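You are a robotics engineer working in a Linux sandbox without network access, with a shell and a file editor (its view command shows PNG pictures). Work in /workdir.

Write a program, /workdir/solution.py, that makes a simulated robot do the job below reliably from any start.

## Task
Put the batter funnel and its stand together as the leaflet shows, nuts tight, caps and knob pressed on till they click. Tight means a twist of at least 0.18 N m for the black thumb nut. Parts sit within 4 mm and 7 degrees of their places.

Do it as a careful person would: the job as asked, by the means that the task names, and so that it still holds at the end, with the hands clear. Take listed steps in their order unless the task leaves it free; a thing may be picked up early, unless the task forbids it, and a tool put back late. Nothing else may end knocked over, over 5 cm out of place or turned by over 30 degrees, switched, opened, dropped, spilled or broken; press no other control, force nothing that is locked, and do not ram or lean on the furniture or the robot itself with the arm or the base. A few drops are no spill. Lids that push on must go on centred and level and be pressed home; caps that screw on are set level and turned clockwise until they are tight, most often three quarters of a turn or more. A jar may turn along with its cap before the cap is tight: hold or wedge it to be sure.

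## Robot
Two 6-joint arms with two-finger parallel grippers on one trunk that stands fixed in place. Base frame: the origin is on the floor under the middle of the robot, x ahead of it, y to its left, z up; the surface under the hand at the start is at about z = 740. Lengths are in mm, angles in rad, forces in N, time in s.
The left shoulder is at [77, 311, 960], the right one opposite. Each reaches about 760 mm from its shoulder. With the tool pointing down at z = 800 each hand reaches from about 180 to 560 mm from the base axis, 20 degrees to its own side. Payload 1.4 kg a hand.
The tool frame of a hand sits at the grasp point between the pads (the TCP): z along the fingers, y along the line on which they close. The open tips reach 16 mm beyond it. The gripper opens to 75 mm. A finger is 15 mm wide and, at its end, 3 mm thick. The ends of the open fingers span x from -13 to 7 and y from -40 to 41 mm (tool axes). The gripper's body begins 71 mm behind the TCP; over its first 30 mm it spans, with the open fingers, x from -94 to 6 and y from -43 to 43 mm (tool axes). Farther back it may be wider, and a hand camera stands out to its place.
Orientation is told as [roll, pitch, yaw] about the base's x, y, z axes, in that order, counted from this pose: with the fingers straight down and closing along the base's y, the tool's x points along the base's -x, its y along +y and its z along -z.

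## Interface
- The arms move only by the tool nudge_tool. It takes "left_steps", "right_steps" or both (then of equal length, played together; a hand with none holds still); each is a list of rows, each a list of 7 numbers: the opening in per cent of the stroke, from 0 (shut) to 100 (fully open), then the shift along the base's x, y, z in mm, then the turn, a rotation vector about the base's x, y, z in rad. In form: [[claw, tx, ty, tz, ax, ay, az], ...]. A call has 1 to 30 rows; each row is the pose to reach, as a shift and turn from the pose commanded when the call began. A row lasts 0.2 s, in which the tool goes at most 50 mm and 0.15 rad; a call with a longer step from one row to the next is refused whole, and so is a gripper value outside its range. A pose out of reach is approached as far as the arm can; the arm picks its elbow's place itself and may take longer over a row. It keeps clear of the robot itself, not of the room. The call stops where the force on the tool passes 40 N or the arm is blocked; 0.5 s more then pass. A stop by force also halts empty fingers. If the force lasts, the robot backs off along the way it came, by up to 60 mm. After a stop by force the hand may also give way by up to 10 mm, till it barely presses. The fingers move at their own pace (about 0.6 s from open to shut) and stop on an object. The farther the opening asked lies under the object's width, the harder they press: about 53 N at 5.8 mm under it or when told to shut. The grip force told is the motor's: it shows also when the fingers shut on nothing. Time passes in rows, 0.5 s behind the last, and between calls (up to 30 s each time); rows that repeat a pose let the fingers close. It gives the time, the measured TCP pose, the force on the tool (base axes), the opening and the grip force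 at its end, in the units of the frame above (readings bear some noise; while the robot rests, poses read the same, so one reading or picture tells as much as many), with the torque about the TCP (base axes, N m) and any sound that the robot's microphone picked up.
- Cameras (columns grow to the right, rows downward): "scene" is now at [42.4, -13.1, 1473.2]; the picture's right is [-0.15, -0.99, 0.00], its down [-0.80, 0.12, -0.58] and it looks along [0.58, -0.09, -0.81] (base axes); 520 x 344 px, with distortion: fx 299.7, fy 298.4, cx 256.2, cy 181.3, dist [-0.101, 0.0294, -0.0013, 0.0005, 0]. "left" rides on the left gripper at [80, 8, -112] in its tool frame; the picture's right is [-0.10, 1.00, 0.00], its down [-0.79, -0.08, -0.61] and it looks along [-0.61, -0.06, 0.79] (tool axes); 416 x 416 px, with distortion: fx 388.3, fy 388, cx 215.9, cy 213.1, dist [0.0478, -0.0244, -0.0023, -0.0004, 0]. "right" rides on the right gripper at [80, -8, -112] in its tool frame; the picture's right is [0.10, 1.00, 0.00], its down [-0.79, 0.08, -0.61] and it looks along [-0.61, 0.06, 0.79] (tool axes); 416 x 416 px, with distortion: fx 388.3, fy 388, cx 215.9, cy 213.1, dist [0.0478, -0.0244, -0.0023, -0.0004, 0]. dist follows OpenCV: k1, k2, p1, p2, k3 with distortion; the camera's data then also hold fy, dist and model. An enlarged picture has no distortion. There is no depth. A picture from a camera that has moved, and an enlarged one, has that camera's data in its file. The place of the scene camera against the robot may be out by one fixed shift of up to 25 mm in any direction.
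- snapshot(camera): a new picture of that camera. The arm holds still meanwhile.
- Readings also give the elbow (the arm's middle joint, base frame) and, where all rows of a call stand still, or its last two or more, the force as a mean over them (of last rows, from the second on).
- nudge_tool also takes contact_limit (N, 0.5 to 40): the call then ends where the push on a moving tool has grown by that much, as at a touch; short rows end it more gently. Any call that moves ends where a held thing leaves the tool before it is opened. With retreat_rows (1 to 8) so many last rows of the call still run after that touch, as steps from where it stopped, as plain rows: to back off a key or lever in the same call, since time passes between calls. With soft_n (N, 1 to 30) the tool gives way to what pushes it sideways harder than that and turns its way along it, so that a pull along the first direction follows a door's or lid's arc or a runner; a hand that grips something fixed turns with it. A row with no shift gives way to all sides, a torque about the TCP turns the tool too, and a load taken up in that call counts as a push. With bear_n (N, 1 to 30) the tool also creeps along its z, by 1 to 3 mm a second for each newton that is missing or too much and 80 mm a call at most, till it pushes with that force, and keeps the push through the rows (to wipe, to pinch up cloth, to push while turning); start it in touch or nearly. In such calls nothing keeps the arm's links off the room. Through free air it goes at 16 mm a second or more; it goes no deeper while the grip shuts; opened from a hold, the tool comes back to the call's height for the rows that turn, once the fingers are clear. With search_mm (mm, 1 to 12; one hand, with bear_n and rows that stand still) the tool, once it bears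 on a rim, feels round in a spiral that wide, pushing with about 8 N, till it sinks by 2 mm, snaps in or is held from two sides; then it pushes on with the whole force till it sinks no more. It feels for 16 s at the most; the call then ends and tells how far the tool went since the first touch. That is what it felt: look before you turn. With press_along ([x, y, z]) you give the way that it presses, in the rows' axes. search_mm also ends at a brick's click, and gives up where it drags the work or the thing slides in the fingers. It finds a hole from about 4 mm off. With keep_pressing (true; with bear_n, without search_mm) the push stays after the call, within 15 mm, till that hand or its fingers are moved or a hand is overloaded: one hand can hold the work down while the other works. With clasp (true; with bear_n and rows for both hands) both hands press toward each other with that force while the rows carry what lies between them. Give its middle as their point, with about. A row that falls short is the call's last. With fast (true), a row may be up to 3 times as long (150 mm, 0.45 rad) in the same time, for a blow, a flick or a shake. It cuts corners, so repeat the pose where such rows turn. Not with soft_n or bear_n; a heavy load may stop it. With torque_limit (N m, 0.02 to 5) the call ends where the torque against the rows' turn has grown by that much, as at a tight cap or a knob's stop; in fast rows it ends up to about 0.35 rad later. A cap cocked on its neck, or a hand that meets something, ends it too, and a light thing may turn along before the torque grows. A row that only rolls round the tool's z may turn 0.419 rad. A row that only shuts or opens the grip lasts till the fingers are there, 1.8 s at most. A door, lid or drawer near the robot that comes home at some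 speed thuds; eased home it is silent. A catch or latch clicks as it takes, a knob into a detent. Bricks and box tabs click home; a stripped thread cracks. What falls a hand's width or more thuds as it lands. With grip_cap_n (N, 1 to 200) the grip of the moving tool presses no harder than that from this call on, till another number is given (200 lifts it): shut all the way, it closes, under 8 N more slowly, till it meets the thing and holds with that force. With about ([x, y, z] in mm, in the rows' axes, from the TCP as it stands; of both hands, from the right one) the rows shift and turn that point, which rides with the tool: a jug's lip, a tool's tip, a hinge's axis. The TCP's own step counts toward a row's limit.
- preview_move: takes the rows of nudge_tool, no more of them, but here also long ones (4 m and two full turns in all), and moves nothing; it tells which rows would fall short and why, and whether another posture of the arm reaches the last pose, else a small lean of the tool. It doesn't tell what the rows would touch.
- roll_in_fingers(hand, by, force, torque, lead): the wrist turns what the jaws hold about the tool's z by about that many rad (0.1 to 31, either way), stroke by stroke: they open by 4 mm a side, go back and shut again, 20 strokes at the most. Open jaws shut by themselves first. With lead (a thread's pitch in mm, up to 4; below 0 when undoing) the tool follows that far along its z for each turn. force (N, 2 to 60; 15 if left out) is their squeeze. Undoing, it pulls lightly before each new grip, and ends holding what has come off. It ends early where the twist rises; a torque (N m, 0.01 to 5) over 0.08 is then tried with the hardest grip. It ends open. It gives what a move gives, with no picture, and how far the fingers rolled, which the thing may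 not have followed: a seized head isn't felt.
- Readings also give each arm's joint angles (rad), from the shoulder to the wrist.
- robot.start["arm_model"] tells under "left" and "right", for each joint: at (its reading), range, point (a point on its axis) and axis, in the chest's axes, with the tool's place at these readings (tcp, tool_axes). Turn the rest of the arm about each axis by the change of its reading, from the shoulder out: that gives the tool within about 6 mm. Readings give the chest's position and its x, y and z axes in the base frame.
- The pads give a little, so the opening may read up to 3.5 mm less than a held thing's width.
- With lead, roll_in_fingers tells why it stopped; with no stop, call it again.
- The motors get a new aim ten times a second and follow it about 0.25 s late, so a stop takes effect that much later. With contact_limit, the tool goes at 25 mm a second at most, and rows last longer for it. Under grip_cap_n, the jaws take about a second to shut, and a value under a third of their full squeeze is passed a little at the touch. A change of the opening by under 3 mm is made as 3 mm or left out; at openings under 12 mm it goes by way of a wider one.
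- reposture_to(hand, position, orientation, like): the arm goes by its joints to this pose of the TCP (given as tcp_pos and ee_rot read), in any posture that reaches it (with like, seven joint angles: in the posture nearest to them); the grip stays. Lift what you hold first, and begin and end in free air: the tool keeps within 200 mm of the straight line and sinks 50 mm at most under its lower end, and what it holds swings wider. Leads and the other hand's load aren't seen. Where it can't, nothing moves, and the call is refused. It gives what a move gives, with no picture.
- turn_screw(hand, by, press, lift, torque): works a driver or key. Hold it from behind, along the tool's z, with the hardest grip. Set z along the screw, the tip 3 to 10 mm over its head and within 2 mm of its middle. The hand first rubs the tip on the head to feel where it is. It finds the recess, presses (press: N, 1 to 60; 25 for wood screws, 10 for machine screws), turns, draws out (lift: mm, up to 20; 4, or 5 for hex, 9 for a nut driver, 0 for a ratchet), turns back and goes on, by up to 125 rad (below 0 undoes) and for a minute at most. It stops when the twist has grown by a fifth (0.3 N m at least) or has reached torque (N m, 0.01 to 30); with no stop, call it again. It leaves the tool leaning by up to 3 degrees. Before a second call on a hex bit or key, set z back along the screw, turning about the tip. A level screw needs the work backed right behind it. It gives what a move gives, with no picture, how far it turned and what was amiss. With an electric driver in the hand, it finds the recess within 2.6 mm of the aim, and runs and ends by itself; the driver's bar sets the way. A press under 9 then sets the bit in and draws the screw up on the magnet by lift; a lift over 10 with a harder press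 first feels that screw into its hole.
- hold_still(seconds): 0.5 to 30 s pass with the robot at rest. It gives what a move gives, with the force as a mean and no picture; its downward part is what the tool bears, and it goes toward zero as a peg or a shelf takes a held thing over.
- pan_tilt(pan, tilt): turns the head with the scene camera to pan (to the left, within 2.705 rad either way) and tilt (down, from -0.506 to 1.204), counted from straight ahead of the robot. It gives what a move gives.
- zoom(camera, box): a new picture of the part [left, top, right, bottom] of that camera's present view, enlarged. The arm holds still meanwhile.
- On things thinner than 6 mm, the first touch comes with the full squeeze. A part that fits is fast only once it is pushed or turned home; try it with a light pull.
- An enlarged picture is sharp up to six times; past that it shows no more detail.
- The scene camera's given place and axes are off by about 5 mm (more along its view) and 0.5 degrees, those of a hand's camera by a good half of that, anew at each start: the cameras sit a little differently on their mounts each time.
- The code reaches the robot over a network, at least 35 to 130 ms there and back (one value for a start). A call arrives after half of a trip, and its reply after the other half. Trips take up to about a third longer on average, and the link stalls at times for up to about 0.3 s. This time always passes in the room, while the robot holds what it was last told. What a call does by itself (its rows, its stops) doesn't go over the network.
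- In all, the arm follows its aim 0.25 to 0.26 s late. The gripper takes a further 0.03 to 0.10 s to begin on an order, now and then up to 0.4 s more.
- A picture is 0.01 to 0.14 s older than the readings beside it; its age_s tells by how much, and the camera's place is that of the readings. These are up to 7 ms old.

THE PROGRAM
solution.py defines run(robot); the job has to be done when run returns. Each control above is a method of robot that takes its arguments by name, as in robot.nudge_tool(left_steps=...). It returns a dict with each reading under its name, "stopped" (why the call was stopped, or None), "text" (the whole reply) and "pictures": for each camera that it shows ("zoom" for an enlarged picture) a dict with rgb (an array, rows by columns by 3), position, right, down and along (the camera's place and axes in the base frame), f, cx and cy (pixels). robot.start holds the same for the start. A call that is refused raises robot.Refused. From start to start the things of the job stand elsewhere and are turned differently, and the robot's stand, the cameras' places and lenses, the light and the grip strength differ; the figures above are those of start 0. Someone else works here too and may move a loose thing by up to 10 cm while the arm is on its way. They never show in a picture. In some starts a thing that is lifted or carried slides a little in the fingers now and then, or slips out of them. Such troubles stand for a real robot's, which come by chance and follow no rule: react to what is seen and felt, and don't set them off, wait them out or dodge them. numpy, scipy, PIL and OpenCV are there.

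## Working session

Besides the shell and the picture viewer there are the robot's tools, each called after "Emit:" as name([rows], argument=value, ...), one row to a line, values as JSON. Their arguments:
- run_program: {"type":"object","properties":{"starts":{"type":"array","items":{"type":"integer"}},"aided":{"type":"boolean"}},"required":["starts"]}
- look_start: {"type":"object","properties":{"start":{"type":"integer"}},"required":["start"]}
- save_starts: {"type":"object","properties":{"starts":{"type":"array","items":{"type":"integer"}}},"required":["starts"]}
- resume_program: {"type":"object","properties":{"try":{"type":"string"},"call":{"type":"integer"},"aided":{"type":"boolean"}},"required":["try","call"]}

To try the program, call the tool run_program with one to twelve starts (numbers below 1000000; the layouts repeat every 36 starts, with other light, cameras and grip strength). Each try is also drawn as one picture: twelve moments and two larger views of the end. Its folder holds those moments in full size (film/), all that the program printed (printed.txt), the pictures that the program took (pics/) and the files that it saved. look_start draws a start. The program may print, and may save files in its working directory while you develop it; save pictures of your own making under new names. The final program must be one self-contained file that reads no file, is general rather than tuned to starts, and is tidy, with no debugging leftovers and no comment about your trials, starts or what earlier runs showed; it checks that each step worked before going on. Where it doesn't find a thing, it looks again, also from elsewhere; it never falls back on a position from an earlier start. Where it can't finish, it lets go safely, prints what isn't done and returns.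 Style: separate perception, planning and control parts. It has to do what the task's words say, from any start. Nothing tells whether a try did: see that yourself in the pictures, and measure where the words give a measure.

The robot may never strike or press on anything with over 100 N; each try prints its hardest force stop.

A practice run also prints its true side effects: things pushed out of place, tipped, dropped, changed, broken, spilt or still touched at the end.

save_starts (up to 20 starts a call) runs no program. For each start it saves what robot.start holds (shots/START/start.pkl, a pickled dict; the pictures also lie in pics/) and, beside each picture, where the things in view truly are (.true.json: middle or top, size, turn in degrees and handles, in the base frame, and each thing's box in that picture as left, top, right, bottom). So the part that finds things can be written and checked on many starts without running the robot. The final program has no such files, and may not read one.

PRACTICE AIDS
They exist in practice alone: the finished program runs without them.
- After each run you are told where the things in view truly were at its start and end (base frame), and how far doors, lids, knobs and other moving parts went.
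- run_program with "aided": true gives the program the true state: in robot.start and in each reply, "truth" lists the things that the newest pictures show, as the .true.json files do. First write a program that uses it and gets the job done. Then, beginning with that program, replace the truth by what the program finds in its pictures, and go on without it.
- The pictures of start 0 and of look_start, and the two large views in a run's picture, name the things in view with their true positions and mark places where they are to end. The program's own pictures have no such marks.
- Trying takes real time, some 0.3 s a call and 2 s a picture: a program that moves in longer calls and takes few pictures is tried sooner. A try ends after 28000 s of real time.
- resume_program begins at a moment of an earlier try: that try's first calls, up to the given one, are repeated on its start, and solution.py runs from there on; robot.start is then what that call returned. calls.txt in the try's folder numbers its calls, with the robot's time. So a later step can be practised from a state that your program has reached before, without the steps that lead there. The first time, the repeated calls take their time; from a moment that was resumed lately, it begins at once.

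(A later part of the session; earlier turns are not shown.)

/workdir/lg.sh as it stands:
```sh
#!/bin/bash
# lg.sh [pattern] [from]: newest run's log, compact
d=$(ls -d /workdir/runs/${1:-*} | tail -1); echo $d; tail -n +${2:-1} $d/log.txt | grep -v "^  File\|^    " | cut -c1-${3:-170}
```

```bash
cd /workdir; ./lg.sh | grep -v "steer\| head " | head -230
```

```text
/workdir/runs/026_start11
[595 519s] CHECKPOINT 9 real 330 cpu 1
[595 519s] ===== cap on the right leg
[600 519s] plan cap right 19.11 30.0 14.0 False
[603 529s] ident 256 r cap OK [-189.9   21.2  748.9] [cap 90 e0.42 c0.81 g3.46 m1416] [cap 178 e0.79 c0.81 g2.77 m1315]
[608 529s] plan cap right 11.45 15.0 7.0 True
[610 537s] ident 262 r cap OK [-186.7   19.5  746.8] [cap 179 e0.73 c0.76 g4.15 m1778] [cap 89 e0.61 c0.73 g3.15 m1310]
[615 537s] plan cap right 19.03 29.0 14.0 False
[617 544s] ident 268 r cap OK [-189.    21.7  746.7] [cap 178 e0.82 c0.82 g3.00 m1430] [cap 90 e0.33 c0.80 g3.42 m1377]
[622 549s] look 269 r 0.67 s2.4 cap:0.67/326/1.7
[629 555s] grip 16.7 54.8
[631 556s] look 270 r 0.81 s1.1 cap:0.81/297/1.9
[633 563s] look 271 r 0.82 s0.2 cap:0.82/296/0.2
[646 570s] plan cap left 9.6 10.0 14.0 True
[650 583s] ident 277 l cap OK [-102.1  174.6  761. ] [cap 85 e0.78 c0.89 g2.76 m1333] [cap 90 e0.69 c0.87 g2.83 m1238]
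[653 586s] look 278 l 0.82 s1.5 cap:0.82/375/1.6
[659 592s] grip 16.7 54.9
[661 593s] look 279 l 0.88 s0.7 cap:0.88/270/0.8
[664 604s] look 280 l 0.90 s2.4 cap:0.86/149/0.4 carrier ring:0.91/534/3.6
[665 604s] look 281 r 0.92 s4.1 cap:0.70/46/2.3 carrier ring:0.93/562/3.8
[669 607s] look 282 l 0.88 s1.5 cap:0.89/151/0.3 carrier ring:0.88/536/1.2
[670 607s] look 283 r 0.83 s1.8 cap:0.78/54/0.2 carrier ring:0.84/271/0.5
[672 609s] entered [-1.  -0.3  2.1  0. ]
[674 610s] look 284 l 0.82 s2.0 cap:0.81/70/0.1 carrier ring:0.82/517/1.6
[675 610s] look 285 r 0.87 s3.0 cap:0.82/68/1.3 carrier ring:0.89/184/1.2
[675 610s] down [-0.7 -0.4  1.6  0. ] [-0.5, -0.3, 1.8]
[676 610s] TEXT heard: snap
[676 613s] press 16 True [-1.1, 2.0, 1.8]
[679 616s] CHECKPOINT 10 real 458 cpu 15
[679 616s] ===== funnel
[683 616s] plan funnel right 6.74 40.0 14.0 True
[685 621s] ident 290 r funnel no [ 108.2 -355.5  815.8] [nel 1 e0.56 c0.20 g0.00 m0.5848]
[685 621s] TROUBLE funnel it isn't where it was seen
[724 684s] ident 308 r funnel no [ 110.1 -352.5  816.3] [nel 1 e0.44 c0.67 g0.00 m0.4373] [nel 57 e0.31 c0.13 g0.00 m0.2995]
[725 684s] ident 309 r funnel no [ 110.2 -352.5  816.1] [nel 1 e0.44 c0.62 g0.00 m0.4359] [nel 56 e0.30 c0.08 g0.00 m0.2874]
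[726 684s] ident 310 r funnel no [ 107.2 -351.2  816.7] [nel 3 e0.36 c0.25 g0.00 m0.3567] [nel 61 e0.27 c0.21 g0.00 m0.2628]
[730 702s] ident 311 l funnel no [-204.4    5.2  779.2] [nel 61 e0.44 c0.14 g0.00 m0.419] [nel 1 e0.35 c0.00 g0.00 m0.3492]
[731 702s] ident 312 l funnel no [-144.    18.8  788.5] [nel 64 e0.40 c0.10 g0.00 m0.3822] [nel 57 e0.35 c0.00 g0.00 m0.3325]
[732 702s] ident 313 l funnel no [-105.5   52.9  806.6] [nel 61 e0.50 c0.11 g0.00 m0.4761] [nel 2 e0.41 c0.14 g0.00 m0.406]
[733 702s] ident 314 l funnel OK [-107.7  -54.9  799.6] [nel 61 e0.71 c0.30 g0.00 m0.6782] [nel 67 e0.52 c0.23 g0.00 m0.4969]
[733 702s] plan funnel right 8.24 40.0 14.0 True
[735 717s] ident 315 r funnel no [-112.5  -56.9  800.9] [nel 66 e0.27 c0.06 g0.00 m0.2803]
[735 717s] TROUBLE funnel it isn't where it was seen
[774 780s] ident 333 r funnel no [ 110.  -352.3  816.3] [nel 1 e0.44 c0.67 g0.00 m0.4371] [nel 58 e0.32 c0.00 g0.00 m0.3058]
[775 780s] ident 334 r funnel no [ 109.9 -352.5  816.1] [nel 1 e0.44 c0.62 g0.00 m0.4384] [nel 57 e0.30 c0.05 g0.00 m0.2883]
[776 780s] ident 335 r funnel no [ 107.2 -351.7  816.8] [nel 3 e0.33 c0.12 g0.00 m0.3293] [nel 63 e0.28 c0.13 g0.00 m0.2664]
[777 780s] ident 336 r funnel no [  71.6 -391.3  789.7] [nel 57 e0.30 c0.21 g0.00 m0.2921] [nel 1 e0.17 c0.00 g0.00 m0.1712]
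[781 800s] ident 337 l funnel no [-204.    64.4  778. ] [nel 61 e0.39 c0.00 g0.00 m0.3763] [nel 1 e0.31 c0.11 g0.00 m0.3098]
[782 800s] ident 338 l funnel no [-137.    80.   790.6] [nel 61 e0.43 c0.23 g0.00 m0.4156] [nel 1 e0.37 c0.14 g0.00 m0.3685]
[783 800s] ident 339 l funnel no [-153.4   -1.4  815. ] [nel 1 e0.32 c0.14 g0.00 m0.3247] [nel 62 e0.31 c0.11 g0.00 m0.2959]
[784 800s] ident 340 l funnel no [-111.   105.5  792.5] [nel 62 e0.42 c0.20 g0.00 m0.4036] [nel 0 e0.39 c0.20 g0.00 m0.3889]
[787 814s] ident 341 l funnel no [-204.8 -102.5  803. ] [nel 0 e0.38 c0.00 g0.00 m0.3756] [nel 65 e0.39 c0.10 g0.00 m0.3735]
[788 814s] ident 342 l funnel no [-210.1 -206.3  777.1] [nel 63 e0.41 c0.15 g0.00 m0.3908] [nel 1 e0.38 c0.18 g0.00 m0.385]
[789 814s] ident 343 l funnel no [-243.8 -246.8  780.4] [nel 62 e0.32 c0.11 g0.00 m0.3083] [nel 1 e0.29 c1.00 g0.00 m0.2916]
[790 814s] ident 344 l funnel no [-142.1 -128.9  788.1] [nel 61 e0.42 c0.00 g0.00 m0.4065] [nel 1 e0.33 c0.00 g0.00 m0.3346]
[793 826s] ident 345 l funnel no [-96.1 -27.3 804.3] [nel 59 e0.45 c0.00 g0.00 m0.4301] [nel 1 e0.39 c0.25 g0.00 m0.3929]
[794 826s] ident 346 l funnel no [-129.  -103.9  787.5] [nel 64 e0.47 c0.17 g0.00 m0.4544] [nel 1 e0.37 c0.26 g0.00 m0.3722]
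[795 826s] ident 347 l funnel no [-188.9  -90.6  775.5] [nel 66 e0.37 c0.14 g0.00 m0.3538] [nel 64 e0.37 c0.24 g0.00 m0.3516]
[796 826s] ident 348 l funnel no [-213.2  -41.3  803.3] [nel 1 e0.35 c0.00 g0.00 m0.3516] [nel 63 e0.35 c0.00 g0.00 m0.333]
[799 840s] ident 349 l funnel no [-187.3   48.5  803.2] [nel 1 e0.33 c0.14 g0.00 m0.3267] [nel 64 e0.32 c0.07 g0.00 m0.3117]
[800 840s] ident 350 l funnel no [-130.9   11.7  797.4] [nel 62 e0.37 c0.12 g0.00 m0.3592] [nel 67 e0.35 c0.09 g0.00 m0.3361]
[801 840s] ident 351 l funnel no [-94.8 119.2 791. ] [nel 59 e0.38 c0.12 g0.00 m0.3672] [nel 1 e0.29 c0.27 g0.00 m0.2895]
[802 840s] ident 352 l funnel no [-56.7  31.5 829.7] [nel 1 e0.37 c0.12 g0.00 m0.3727] [nel 68 e0.32 c0.18 g0.00 m0.3106]
[805 852s] ident 353 l funnel no [-204.3  293.   777.9] [nel 68 e0.38 c0.24 g0.00 m0.3665] [nel 58 e0.34 c0.16 g0.00 m0.3264]
[806 852s] ident 354 l funnel no [-179.7  238.5  777. ] [nel 61 e0.40 c0.09 g0.00 m0.3813] [nel 1 e0.32 c0.00 g0.00 m0.3172]
[807 852s] ident 355 l funnel no [-77.6 223.3 780.4] [nel 62 e0.58 c0.00 g0.00 m0.5613] [nel 1 e0.33 c0.21 g0.00 m0.3267]
[808 852s] ident 356 l funnel no [-175.2  199.9  782.2] [nel 64 e0.37 c0.00 g0.00 m0.353] [nel 0 e0.33 c0.09 g0.00 m0.3308]
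[811 865s] ident 357 l funnel no [-145.8  410.1  787.5] [nel 60 e0.37 c0.11 g0.00 m0.3558] [nel 1 e0.35 c0.07 g0.00 m0.3456]
[812 865s] ident 358 l funnel no [-263.4  383.9  803.6] [nel 1 e0.41 c0.00 g0.00 m0.4063] [nel 58 e0.42 c0.00 g0.00 m0.4001]
[813 865s] ident 359 l funnel no [-87.4 379.9 786. ] [nel 60 e0.40 c0.17 g0.00 m0.3876] [nel 2 e0.38 c0.49 g0.00 m0.3825]
[814 865s] ident 360 l funnel no [-106.3  515.3  774. ] [nel 62 e0.19 c0.00 g0.00 m0.1795] [nel 63 e0.17 c0.00 g0.00 m0.1662]
[815 865s] ident 361 l funnel no [-191.3  484.4  781.5] [nel 55 e0.23 c0.00 g0.00 m0.2206] [nel 1 e0.21 c0.04 g0.00 m0.2101]
[819 884s] ident 362 r funnel no [-206.5 -220.8  780.4] [nel 63 e0.34 c0.00 g0.00 m0.322] [nel 67 e0.25 c0.00 g0.00 m0.2446]
[820 884s] ident 363 r funnel no [-134.6 -300.2  798.7] [nel 67 e0.60 c0.00 g0.00 m0.5806] [nel 2 e0.26 c0.00 g0.00 m0.2574]
[821 884s] ident 364 r funnel no [-261.1 -314.7  776.3] [nel 64 e0.43 c0.00 g0.00 m0.4106] [nel 67 e0.22 c0.23 g0.00 m0.2098]
[822 884s] ident 365 r funnel no [ -90.5 -292.4  791.6] [nel 67 e0.48 c0.00 g0.00 m0.46] [nel 60 e0.43 c0.00 g0.00 m0.4143]
[825 896s] ident 366 r funnel no [-114.1 -380.9  814.9] [nel 0 e0.32 c0.14 g0.00 m0.317] [nel 64 e0.31 c0.00 g0.00 m0.2995]
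[828 904s] ident 367 r funnel no [ 170.1 -125.2  780.1] [nel 66 e0.35 c0.17 g0.00 m0.3324] [nel 2 e0.26 c0.00 g0.00 m0.2634]
[829 904s] ident 368 r funnel no [228.7 -75.4 778.4] [nel 61 e0.33 c0.00 g0.00 m0.3135] [nel 2 e0.31 c0.33 g0.00 m0.3072]
[830 904s] ident 369 r funnel no [225.5  42.6 780.3] [nel 59 e0.37 c0.00 g0.00 m0.3505] [nel 2 e0.27 c1.00 g0.00 m0.2708]
[831 904s] ident 370 r funnel no [ 216.6 -187.9  778.7] [nel 61 e0.30 c0.00 g0.00 m0.2873] [nel 61 e0.24 c0.20 g0.00 m0.2309]
[835 921s] ident 371 l funnel no [ 83.4 143.7 788.6] [nel 57 e0.31 c0.08 g0.00 m0.2978] [nel 61 e0.31 c0.00 g0.00 m0.2974]
[836 921s] ident 372 l funnel no [ 81.7  33.  800.6] [nel 59 e0.36 c0.10 g0.00 m0.3457] [nel 2 e0.28 c0.00 g0.00 m0.2827]
[837 921s] ident 373 l funnel no [220.5   9.8 774.2] [nel 70 e0.36 c0.00 g0.00 m0.346] [nel 2 e0.28 c0.00 g0.00 m0.2827]
[838 921s] ident 374 l funnel no [208.3  67.2 777.5] [nel 64 e0.35 c0.00 g0.00 m0.3351] [nel 1 e0.32 c0.00 g0.00 m0.3184]
[841 932s] ident 375 l funnel no [135.7 222.  815.5] [nel 1 e0.33 c0.00 g0.00 m0.3276] [nel 57 e0.32 c0.25 g0.00 m0.3041]
[842 932s] ident 376 l funnel no [248.  232.6 782.6] [nel 63 e0.33 c1.00 g0.00 m0.317] [nel 60 e0.27 c0.00 g0.00 m0.2629]
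[843 932s] ident 377 l funnel no [222.1 367.9 770.6] [nel 55 e0.41 c0.00 g0.00 m0.3976] [nel 3 e0.30 c0.00 g0.00 m0.3002]
[844 932s] ident 378 l funnel no [156.3 273.8 815.8] [nel 1 e0.22 c0.00 g0.00 m0.2192] [nel 62 e0.18 c0.00 g0.00 m0.1683]
[845 932s] ident 379 l funnel no [245.5 158.4 782.3] [nel 61 e0.35 c1.00 g0.00 m0.3357] [nel 68 e0.30 c0.00 g0.00 m0.2899]
[848 946s] ident 380 l funnel no [167.4 347.4 785.4] [nel 67 e0.28 c0.00 g0.00 m0.271] [nel 61 e0.28 c0.00 g0.00 m0.2702]
[849 946s] ident 381 l funnel no [ 22.  466.4 781.8] [nel 65 e0.43 c0.29 g0.00 m0.4145] [nel 1 e0.31 c0.20 g0.00 m0.3072]
[853 958s] ident 382 r funnel OK [ 109.1 -351.7  816.3] [nel 0 e0.61 c0.56 g0.00 m0.6063] [nel 65 e0.33 c0.17 g0.00 m0.312]
[853 958s] plan funnel right 6.74 40.0 14.0 True
[855 963s] ident 383 r funnel no [ 109. -355.  816.] [nel 1 e0.57 c0.17 g0.00 m0.5902]
[855 963s] TROUBLE funnel it isn't where it was seen
[893 1023s] ident 401 r funnel no [ 109.6 -352.7  816.7] [nel 1 e0.35 c0.11 g0.00 m0.3453] [nel 57 e0.31 c0.12 g0.00 m0.301]
[894 1023s] ident 402 r funnel no [ 110.1 -352.2  816. ] [nel 1 e0.44 c0.64 g0.00 m0.4447] [nel 57 e0.30 c0.17 g0.00 m0.2909]
[895 1023s] ident 403 r funnel no [  71.1 -390.8  789.8] [nel 57 e0.28 c0.11 g0.00 m0.2647] [nel 0 e0.15 c0.00 g0.00 m0.1465]
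[896 1023s] ident 404 r funnel no [ 108.5 -351.4  816.4] [nel 2 e0.37 c0.09 g0.00 m0.372] [nel 56 e0.29 c0.18 g0.00 m0.2767]
[897 1023s] ident 405 r funnel no [ 168.  -353.7  777.8] [nel 57 e0.24 c0.05 g0.00 m0.2283] [nel 2 e0.21 c0.09 g0.00 m0.2073]
[900 1040s] ident 406 r funnel no [-246.2 -199.2  803.1] [nel 1 e0.21 c0.00 g0.00 m0.2119] [nel 64 e0.22 c0.00 g0.00 m0.2084]
[901 1040s] ident 407 r funnel no [-189.7 -248.5  776.2] [nel 58 e0.36 c0.11 g0.00 m0.3479] [nel 62 e0.34 c0.00 g0.00 m0.3311]
[904 1049s] ident 408 r funnel no [-233.9   51.8  776.6] [nel 73 e0.43 c0.00 g0.00 m0.4159] [nel 1 e0.19 c0.00 g0.00 m0.1857]
[905 1049s] ident 409 r funnel no [-155.5   40.   791.6] [nel 60 e0.30 c0.00 g0.00 m0.2895] [nel 60 e0.29 c0.21 g0.00 m0.276]
[906 1049s] ident 410 r funnel no [-89.9  13.6 802. ] [nel 63 e0.49 c0.50 g0.00 m0.4744] [nel 63 e0.33 c0.26 g0.00 m0.3139]
[909 1059s] ident 411 r funnel no [-211.6 -115.6  778.5] [nel 66 e0.28 c0.00 g0.00 m0.2669] [nel 2 e0.22 c0.09 g0.00 m0.2223]
[910 1059s] ident 412 r funnel no [-202.6  -43.1  780.5] [nel 60 e0.30 c0.00 g0.00 m0.2872] [nel 2 e0.20 c0.00 g0.00 m0.1986]
[911 1059s] ident 413 r funnel no [-145.5 -155.4  789.4] [nel 61 e0.30 c0.15 g0.00 m0.2856] [nel 61 e0.27 c0.00 g0.00 m0.2638]
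[912 1059s] ident 414 r funnel no [ -98.6 -140.3  815.6] [nel 1 e0.37 c0.00 g0.00 m0.3687] [nel 62 e0.30 c0.09 g0.00 m0.2833]
[916 1079s] ident 415 l funnel no [-98.2  48.2 808. ] [nel 61 e0.38 c0.00 g0.00 m0.3654] [nel 73 e0.34 c0.22 g0.00 m0.3272]
[917 1079s] ident 416 l funnel no [-116.4  119.8  788.8] [nel 65 e0.34 c0.18 g0.00 m0.3312] [nel 65 e0.30 c0.13 g0.00 m0.2924]
[918 1079s] ident 417 l funnel no [-132.5   13.4  791.5] [nel 63 e0.32 c0.23 g0.00 m0.3065] [nel 66 e0.30 c0.10 g0.00 m0.2908]
[919 1079s] ident 418 l funnel no [-182.    49.8  803. ] [nel 1 e0.32 c0.12 g0.00 m0.3194] [nel 58 e0.33 c0.00 g0.00 m0.3169]
[920 1079s] ident 419 l funnel no [-214.8  113.6  803. ] [nel 1 e0.39 c0.07 g0.00 m0.3889] [nel 68 e0.39 c0.07 g0.00 m0.3735]
[923 1094s] ident 420 l funnel no [-145.3  294.6  785. ] [nel 71 e0.40 c0.00 g0.00 m0.3834] [nel 67 e0.31 c0.08 g0.00 m0.2963]
[924 1094s] ident 421 l funnel no [-170.8  195.   803. ] [nel 1 e0.36 c0.20 g0.00 m0.3628] [nel 67 e0.36 c0.08 g0.00 m0.3453]
[925 1094s] ident 422 l funnel no [-215.7  252.6  803.1] [nel 1 e0.41 c0.08 g0.00 m0.4075] [nel 63 e0.37 c0.07 g0.00 m0.3585]
[926 1094s] ident 423 l funnel no [-113.4  222.5  815.2] [nel 2 e0.33 c0.11 g0.00 m0.3331] [nel 63 e0.33 c0.13 g0.00 m0.313]
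[929 1107s] ident 424 l funnel no [-229.2  388.7  802.9] [nel 2 e0.39 c0.00 g0.00 m0.3886] [nel 61 e0.39 c0.00 g0.00 m0.3774]
[930 1107s] ident 425 l funnel no [-88.3 384.5 789.8] [nel 65 e0.41 c0.00 g0.00 m0.3897] [nel 65 e0.36 c0.12 g0.00 m0.3423]
[931 1107s] ident 426 l funnel no [-102.5  508.2  778.8] [nel 70 e0.17 c0.00 g0.00 m0.1634] [nel 2 e0.16 c0.00 g0.00 m0.1558]
[935 1124s] ident 427 r funnel no [ -90.3 -297.3  792. ] [nel 68 e0.48 c0.00 g0.00 m0.4655] [nel 60 e0.40 c0.04 g0.00 m0.3823]
[936 1124s] ident 428 r funnel no [-260.2 -304.7  780.2] [nel 65 e0.60 c0.00 g0.00 m0.5781] [nel 66 e0.51 c0.00 g0.00 m0.4849]
[937 1124s] ident 429 r funnel no [-132.9 -324.3  790.5] [nel 69 e0.56 c0.00 g0.00 m0.5355] [nel 1 e0.24 c0.04 g0.00 m0.2399]
[938 1124s] ident 430 r funnel no [-205.6 -248.9  782.3] [nel 68 e0.28 c0.11 g0.00 m0.2719] [nel 66 e0.23 c0.00 g0.00 m0.22]
[941 1136s] ident 431 r funnel no [-114.8 -377.2  815.1] [nel 0 e0.36 c0.00 g0.00 m0.3579] [nel 57 e0.33 c0.25 g0.00 m0.3172]
[944 1144s] ident 432 r funnel no [ 172.4 -127.8  781.1] [nel 64 e0.33 c0.00 g0.00 m0.3173] [nel 63 e0.25 c0.00 g0.00 m0.2427]
[945 1144s] ident 433 r funnel no [230.8 -77.9 780.7] [nel 66 e0.39 c0.00 g0.00 m0.3765] [nel 63 e0.34 c0.00 g0.00 m0.3299]
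[946 1144s] ident 434 r funnel no [ 271.9 -104.6  773.6] [nel 60 e0.35 c1.00 g0.00 m0.3399] [nel 66 e0.32 c0.00 g0.00 m0.3091]
[947 1144s] ident 435 r funnel no [239.    5.3 776.8] [nel 62 e0.39 c1.00 g0.00 m0.3742] [nel 1 e0.31 c0.00 g0.00 m0.3103]
[951 1161s] ident 436 l funnel no [ 92.7 151.1 792.2] [nel 61 e0.32 c0.05 g0.00 m0.3073] [nel 62 e0.23 c0.00 g0.00 m0.2228]
[952 1161s] ident 437 l funnel no [ 66.9  43.7 805.5] [nel 58 e0.36 c0.00 g0.00 m0.344] [nel 58 e0.34 c0.11 g0.00 m0.3235]
[953 1161s] ident 438 l funnel no [202.7 -32.4 786.7] [nel 62 e0.35 c0.25 g0.00 m0.3382] [nel 1 e0.26 c0.00 g0.00 m0.2632]
[954 1161s] ident 439 l funnel no [243.6  81.3 781.5] [nel 60 e0.35 c0.00 g0.00 m0.3403] [nel 1 e0.32 c0.00 g0.00 m0.3185]
[957 1174s] ident 440 l funnel no [136.1 222.6 815.8] [nel 1 e0.35 c0.00 g0.00 m0.3521] [nel 67 e0.30 c0.11 g0.00 m0.2883]
[958 1174s] ident 441 l funnel no [248.  209.1 778.9] [nel 62 e0.26 c1.00 g0.00 m0.2478] [nel 2 e0.21 c0.00 g0.00 m0.2104]
[959 1174s] ident 442 l funnel no [249.7 156.4 778.3] [nel 61 e0.35 c1.00 g0.00 m0.3361] [nel 64 e0.29 c0.00 g0.00 m0.2752]
[960 1174s] ident 443 l funnel no [220.2 333.4 804.9] [nel 3 e0.29 c0.00 g0.00 m0.2906] [nel 60 e0.27 c0.00 g0.00 m0.2544]
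[961 1174s] ident 444 l funnel no [157.7 273.9 815.7] [nel 1 e0.21 c0.00 g0.00 m0.2086] [nel 64 e0.21 c0.00 g0.00 m0.2032]
[964 1188s] ident 445 l funnel no [159.1 348.5 794.6] [nel 66 e0.26 c0.00 g0.00 m0.2535] [nel 63 e0.26 c0.00 g0.00 m0.2467]
[965 1188s] ident 446 l funnel no [ 21.5 466.8 786.1] [nel 62 e0.43 c0.00 g0.00 m0.4103] [nel 63 e0.42 c0.20 g0.00 m0.4031]
[969 1200s] ident 447 r funnel OK [ 108.8 -351.4  816.2] [nel 0 e0.66 c0.50 g0.00 m0.6607] [nel 62 e0.35 c0.08 g0.00 m0.3324]
[969 1200s] plan funnel right 6.74 40.0 14.0 True
[971 1204s] ident 448 r funnel no [ 108.2 -354.9  815.3] [nel 1 e0.56 c0.08 g0.00 m0.5845]
[971 1204s] TROUBLE funnel it isn't where it was seen
[1009 1262s] ident 466 r funnel no [ 110.1 -352.1  816.1] [nel 1 e0.45 c0.75 g0.00 m0.4456] [nel 57 e0.31 c0.14 g0.00 m0.2962]
[1010 1262s] ident 467 r funnel no [ 110.6 -352.6  816.1] [nel 1 e0.39 c0.52 g0.00 m0.3889] [nel 58 e0.29 c0.12 g0.00 m0.2785]
[1011 1262s] ident 468 r funnel no [  72.5 -389.7  796. ] [nel 58 e0.30 c0.08 g0.00 m0.2907] [nel 1 e0.21 c0.06 g0.00 m0.2058]
[1012 1262s] ident 469 r funnel no [ 168.9 -360.6  774.9] [nel 55 e0.24 c0.00 g0.00 m0.2337] [nel 1 e0.18 c0.14 g0.00 m0.1768]
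[1016 1282s] ident 470 l funnel no [-194.4   85.7  774.3] [nel 65 e0.39 c0.17 g0.00 m0.378] [nel 60 e0.38 c0.12 g0.00 m0.3687]
[1017 1282s] ident 471 l funnel no [-158.8   50.9  794.6] [nel 59 e0.33 c0.00 g0.00 m0.3205] [nel 64 e0.32 c0.39 g0.00 m0.3112]
[1018 1282s] ident 472 l funnel no [-89.4 117.  791.6] [nel 61 e0.36 c0.21 g0.00 m0.3481] [nel 0 e0.32 c0.14 g0.00 m0.3211]
[1019 1282s] ident 473 l funnel no [-104.3   58.3  829.2] [nel 1 e0.38 c0.25 g0.00 m0.3792] [nel 64 e0.37 c0.00 g0.00 m0.3505]
[1023 1301s] ident 474 r funnel no [-202.3 -187.3  781.9] [nel 64 e0.34 c0.00 g0.00 m0.331] [nel 66 e0.30 c0.00 g0.00 m0.291]
[1024 1301s] ident 475 r funnel no [-137.5 -281.   789.8] [nel 62 e0.37 c0.00 g0.00 m0.3505] [nel 67 e0.25 c0.00 g0.00 m0.2447]
[1025 1301s] ident 476 r funnel OK [ -91.5 -180.1  788.6] [nel 61 e0.53 c0.33 g0.00 m0.5089] [nel 66 e0.47 c0.19 g0.00 m0.4558]
[1025 1301s] plan funnel right 7.65 31.0 14.0 True
[1027 1315s] ident 477 r funnel no [ -97.7 -180.5  789.5] [nel 64 e0.25 c0.00 g0.00 m0.2549]
[1027 1315s] TROUBLE funnel it isn't where it was seen
[1065 1377s] ident 495 r funnel no [ 109.8 -353.1  816.6] [nel 1 e0.34 c0.20 g0.00 m0.34] [nel 56 e0.31 c0.04 g0.00 m0.301]
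[1066 1377s] ident 496 r funnel no [ 110.5 -352.9  816. ] [nel 1 e0.41 c0.55 g0.00 m0.4131] [nel 56 e0.32 c0.13 g0.00 m0.3083]
[1067 1377s] ident 497 r funnel no [ 108.1 -352.2  816.2] [nel 2 e0.39 c0.07 g0.00 m0.3912] [nel 60 e0.27 c0.18 g0.00 m0.2609]
[1068 1377s] ident 498 r funnel no [ 164.6 -355.8  777.7] [nel 59 e0.26 c0.10 g0.00 m0.2467] [nel 1 e0.20 c0.14 g0.00 m0.2017]
[1072 1397s] ident 499 l funnel no [-209.7   62.5  780.1] [nel 59 e0.42 c0.15 g0.00 m0.4014] [nel 1 e0.32 c0.12 g0.00 m0.3212]
[1073 1397s] ident 500 l funnel no [-151.    54.6  791.1] [nel 64 e0.37 c0.22 g0.00 m0.357] [nel 55 e0.36 c0.20 g0.00 m0.3472]
[1074 1397s] ident 501 l funnel no [-143.5   92.1  787. ] [nel 64 e0.41 c0.24 g0.00 m0.3961] [nel 1 e0.28 c0.20 g0.00 m0.2826]
[1075 1397s] ident 502 l funnel no [-101.9  140.6  788.8] [nel 66 e0.39 c0.27 g0.00 m0.3769] [nel 2 e0.37 c0.10 g0.00 m0.3654]
[1078 1411s] ident 503 l funnel no [-210.3 -150.7  770.8] [nel 62 e0.39 c0.17 g0.00 m0.3759] [nel 1 e0.35 c0.12 g0.00 m0.3525]
[1079 1411s] ident 504 l funnel no [-210.8 -203.4  780.3] [nel 64 e0.40 c0.21 g0.00 m0.3823] [nel 0 e0.32 c0.17 g0.00 m0.3194]
[1080 1411s] ident 505 l funnel OK [-144.1 -129.8  792.8] [nel 63 e0.50 c0.30 g0.00 m0.4826] [nel 72 e0.38 c0.12 g0.00 m0.3615]
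[1080 1411s] plan funnel right 6.89 55.0 14.0 True
[1083 1430s] ident 506 r funnel no [-137.2 -135.8  797.1] [nel 64 e0.24 c0.00 g0.00 m0.2455]
[1083 1430s] TROUBLE funnel it isn't where it was seen
[1121 1490s] ident 524 r funnel no [ 110.  -352.6  816.2] [nel 1 e0.43 c0.61 g0.00 m0.4346] [nel 58 e0.32 c0.05 g0.00 m0.3067]
[1122 1490s] ident 525 r funnel no [ 110.1 -352.5  816.2] [nel 1 e0.39 c0.37 g0.00 m0.3882] [nel 58 e0.33 c0.07 g0.00 m0.3129]
[1123 1490s] ident 526 r funnel no [  67.7 -396.9  790.8] [nel 58 e0.26 c0.08 g0.00 m0.2509] [nel 70 e0.22 c0.00 g0.00 m0.2139]
[1124 1490s] ident 527 r funnel no [ 108.4 -352.7  816.2] [nel 2 e0.39 c0.13 g0.00 m0.3946] [nel 60 e0.27 c0.18 g0.00 m0.2611]
[1128 1509s] ident 528 l funnel no [-209.3   63.4  775.8] [nel 61 e0.42 c0.22 g0.00 m0.3987] [nel 63 e0.37 c0.19 g0.00 m0.3552]
[1129 1509s] ident 529 l funnel no [-144.3   75.9  789.3] [nel 61 e0.39 c0.17 g0.00 m0.375] [nel 1 e0.36 c0.11 g0.00 m0.3611]
[1130 1509s] ident 530 l funnel no [-103.6  143.4  814.9] [nel 1 e0.42 c0.14 g0.00 m0.4184] [nel 64 e0.34 c0.33 g0.00 m0.3299]
[1133 1521s] ident 531 l funnel no [-209.4 -210.1  779.9] [nel 63 e0.41 c0.20 g0.00 m0.3955] [nel 1 e0.36 c0.25 g0.00 m0.3619]
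[1134 1521s] ident 532 l funnel no [-212.8 -154.8  777.7] [nel 63 e0.42 c0.20 g0.00 m0.4052] [nel 1 e0.36 c0.12 g0.00 m0.3608]
[1135 1521s] ident 533 l funnel no [-143.9 -180.8  788.3] [nel 64 e0.46 c0.13 g0.00 m0.4416] [nel 0 e0.38 c0.00 g0.00 m0.3799]
[1136 1521s] ident 534 l funnel no [-140.1 -135.   787.9] [nel 59 e0.45 c0.25 g0.00 m0.4299] [nel 70 e0.38 c0.17 g0.00 m0.3638]
[1139 1534s] ident 535 l funnel no [-110.5  -30.1  828.8] [nel 1 e0.41 c0.08 g0.00 m0.4139] [nel 60 e0.40 c0.17 g0.00 m0.3883]
[1140 1534s] ident 536 l funnel no [-129.  -119.1  787.3] [nel 59 e0.44 c0.19 g0.00 m0.418] [nel 61 e0.41 c0.13 g0.00 m0.3947]
[1141 1534s] ident 537 l funnel no [-212.6  -40.3  803. ] [nel 1 e0.34 c0.09 g0.00 m0.3381] [nel 62 e0.35 c0.18 g0.00 m0.3317]
[1142 1534s] ident 538 l funnel no [-199.2 -112.4  778.5] [nel 65 e0.36 c0.20 g0.00 m0.3467] [nel 67 e0.35 c0.00 g0.00 m0.3383]
[1145 1548s] ident 539 l funnel no [-95.3  55.3 803.2] [nel 65 e0.38 c0.10 g0.00 m0.3644] [nel 0 e0.35 c0.19 g0.00 m0.3541]
[1146 1548s] ident 540 l funnel no [-125.9  100.2  795.1] [nel 67 e0.33 c0.10 g0.00 m0.3148] [nel 1 e0.25 c0.11 g0.00 m0.253]
[1147 1548s] ident 541 l funnel no [-209.4   44.4  776.5] [nel 58 e0.37 c0.00 g0.00 m0.3549] [nel 1 e0.34 c0.00 g0.00 m0.3357]
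[1148 1548s] ident 542 l funnel no [-214.4  114.8  803.3] [nel 1 e0.37 c0.24 g0.00 m0.3697] [nel 61 e0.38 c0.14 g0.00 m0.3608]
[1149 1548s] ident 543 l funnel no [-130.3    6.6  794.1] [nel 61 e0.39 c0.18 g0.00 m0.3788] [nel 68 e0.36 c0.16 g0.00 m0.3422]
[1152 1562s] ident 544 l funnel no [-203.6  265.5  775.8] [nel 68 e0.37 c0.07 g0.00 m0.3521] [nel 64 e0.36 c0.16 g0.00 m0.3432]
[1153 1562s] ident 545 l funnel no [-149.9  297.4  799.5] [nel 72 e0.48 c0.12 g0.00 m0.4637] [nel 68 e0.33 c0.18 g0.00 m0.3148]
[1154 1562s] ident 546 l funnel no [-166.4  168.   776. ] [nel 63 e0.44 c0.25 g0.00 m0.4211] [nel 65 e0.39 c0.00 g0.00 m0.375]
[1155 1562s] ident 547 l funnel no [-79.2 284.1 784.1] [nel 61 e0.59 c0.10 g0.00 m0.5647] [nel 2 e0.30 c0.07 g0.00 m0.2977]
[1158 1575s] ident 548 l funnel no [-236.6  354.4  775.5] [nel 60 e0.59 c0.00 g0.00 m0.5668] [nel 1 e0.42 c0.78 g0.00 m0.4151]
[1159 1575s] ident 549 l funnel no [-88.6 379.9 787.4] [nel 63 e0.41 c0.00 g0.00 m0.3961] [nel 1 e0.33 c0.06 g0.00 m0.333]
[1160 1575s] ident 550 l funnel no [-108.2  511.2  778.8] [nel 64 e0.17 c0.00 g0.00 m0.1658] [nel 0 e0.16 c0.12 g0.00 m0.1649]
[1164 1591s] ident 551 r funnel no [-206.3 -220.2  778.8] [nel 63 e0.30 c0.00 g0.00 m0.2874] [nel 64 e0.27 c0.00 g0.00 m0.2581]
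[1165 1591s] ident 552 r funnel no [-132.8 -322.4  789. ] [nel 68 e0.59 c0.00 g0.00 m0.5691] [nel 1 e0.26 c0.08 g0.00 m0.2587]
[1166 1591s] ident 553 r funnel no [ -92.7 -297.5  790.4] [nel 68 e0.50 c0.20 g0.00 m0.4815] [nel 59 e0.31 c0.08 g0.00 m0.2961]
[1169 1602s] ident 554 r funnel no [-114.2 -377.8  815.2] [nel 2 e0.31 c0.00 g0.00 m0.3072] [nel 64 e0.31 c0.00 g0.00 m0.2979]
[1172 1609s] ident 555 r funnel no [229.6 -75.6 777.7] [nel 62 e0.35 c0.14 g0.00 m0.3329] [nel 1 e0.29 c0.78 g0.00 m0.2911]
[1173 1609s] ident 556 r funnel no [232.1  26.3 775.7] [nel 66 e0.33 c0.00 g0.00 m0.3188] [nel 62 e0.31 c0.00 g0.00 m0.3005]
[1174 1609s] ident 557 r funnel no [ 173.8 -125.9  779.2] [nel 65 e0.35 c0.07 g0.00 m0.3322] [nel 0 e0.31 c0.00 g0.00 m0.3096]
[1175 1609s] ident 558 r funnel no [146.  -32.7 785.2] [nel 54 e0.34 c0.00 g0.00 m0.327] [nel 1 e0.30 c0.09 g0.00 m0.2952]
[1179 1628s] ident 559 l funnel no [ 79.7 146.6 793.2] [nel 56 e0.38 c0.08 g0.00 m0.3646] [nel 2 e0.24 c0.18 g0.00 m0.2435]
[1180 1628s] ident 560 l funnel no [ 85.5  28.4 800.2] [nel 60 e0.34 c0.13 g0.00 m0.3304] [nel 62 e0.33 c0.00 g0.00 m0.3163]
[1181 1628s] ident 561 l funnel no [128.9  95.  787.1] [nel 63 e0.33 c0.00 g0.00 m0.3212] [nel 1 e0.27 c0.00 g0.00 m0.2675]
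[1182 1628s] ident 562 l funnel no [205.6 -33.5 775.3] [nel 66 e0.28 c0.00 g0.00 m0.2693] [nel 62 e0.28 c0.15 g0.00 m0.2692]
[1185 1640s] ident 563 l funnel no [176.4 223.6 778.2] [nel 54 e0.33 c0.00 g0.00 m0.3159] [nel 1 e0.31 c0.00 g0.00 m0.3065]
[1186 1640s] ident 564 l funnel no [250.5 225.1 782.9] [nel 57 e0.28 c1.00 g0.00 m0.2713] [nel 1 e0.22 c0.00 g0.00 m0.2172]
[1187 1640s] ident 565 l funnel no [252.5 264.9 780.8] [nel 63 e0.22 c0.00 g0.00 m0.2068] [nel 1 e0.20 c0.00 g0.00 m0.1975]
[1188 1640s] ident 566 l funnel no [220.5 367.9 770.6] [nel 55 e0.42 c0.00 g0.00 m0.4075] [nel 3 e0.30 c0.00 g0.00 m0.2961]
[1189 1640s] ident 567 l funnel no [160.9 335.5 790. ] [nel 57 e0.31 c0.09 g0.00 m0.2945] [nel 1 e0.25 c0.25 g0.00 m0.2548]
[1192 1654s] ident 568 l funnel no [169.4 350.9 783.9] [nel 61 e0.33 c0.08 g0.00 m0.3126] [nel 63 e0.23 c0.00 g0.00 m0.2241]
[1193 1654s] ident 569 l funnel no [ 22.6 471.  786. ] [nel 64 e0.45 c0.00 g0.00 m0.4348] [nel 64 e0.42 c0.00 g0.00 m0.4009]
[1197 1666s] ident 570 r funnel OK [ 108.6 -351.3  816. ] [nel 0 e0.64 c0.57 g0.00 m0.6437] [nel 59 e0.32 c0.12 g0.00 m0.309]
[1197 1666s] plan funnel right 6.74 40.0 14.0 True
[1199 1671s] ident 571 r funnel no [ 108.5 -355.4  815.2] [nel 1 e0.56 c0.25 g0.00 m0.5855]
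[1199 1671s] TROUBLE funnel it isn't where it was seen
[1237 1731s] ident 589 r funnel no [ 109.4 -352.6  816.7] [nel 1 e0.33 c0.09 g0.00 m0.3296] [nel 56 e0.31 c0.17 g0.00 m0.2954]
[1238 1731s] ident 590 r funnel no [ 110.1 -352.5  816.1] [nel 1 e0.40 c0.31 g0.00 m0.4006] [nel 56 e0.31 c0.09 g0.00 m0.2938]
[1239 1731s] ident 591 r funnel no [  68.7 -398.2  793.1] [nel 59 e0.25 c0.04 g0.00 m0.2371] [nel 2 e0.19 c0.10 g0.00 m0.1898]
[1240 1731s] ident 592 r funnel no [ 162.2 -375.3  780.3] [nel 60 e0.24 c0.03 g0.00 m0.231] [nel 1 e0.19 c0.06 g0.00 m0.1912]
[1244 1750s] ident 593 l funnel no [-206.8   69.3  780.1] [nel 59 e0.42 c0.07 g0.00 m0.4046] [nel 0 e0.33 c0.00 g0.00 m0.3302]
[1245 1750s] ident 594 l funnel no [-209.8    6.4  780. ] [nel 63 e0.39 c0.23 g0.00 m0.377] [nel 1 e0.35 c0.13 g0.00 m0.3511]
```

```bash
cd /workdir && ls && wc -l src/*.py
```

```text
build.py
dev
lg.sh
lk.py
lk2.py
lk3.py
mont.py
pics
runs
shots
show_truth.py
sol.sh
solution.py
src
start0
stats_truth.py
   251 src/a_geometry.py
   259 src/b_shapes.py
    82 src/c_kinematics.py
   170 src/d_belief.py
   246 src/e_matching.py
   327 src/f_finding.py
   227 src/g_scene.py
   313 src/h_planning.py
   263 src/i_control.py
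   513 src/j_job.py
  2651 total
```

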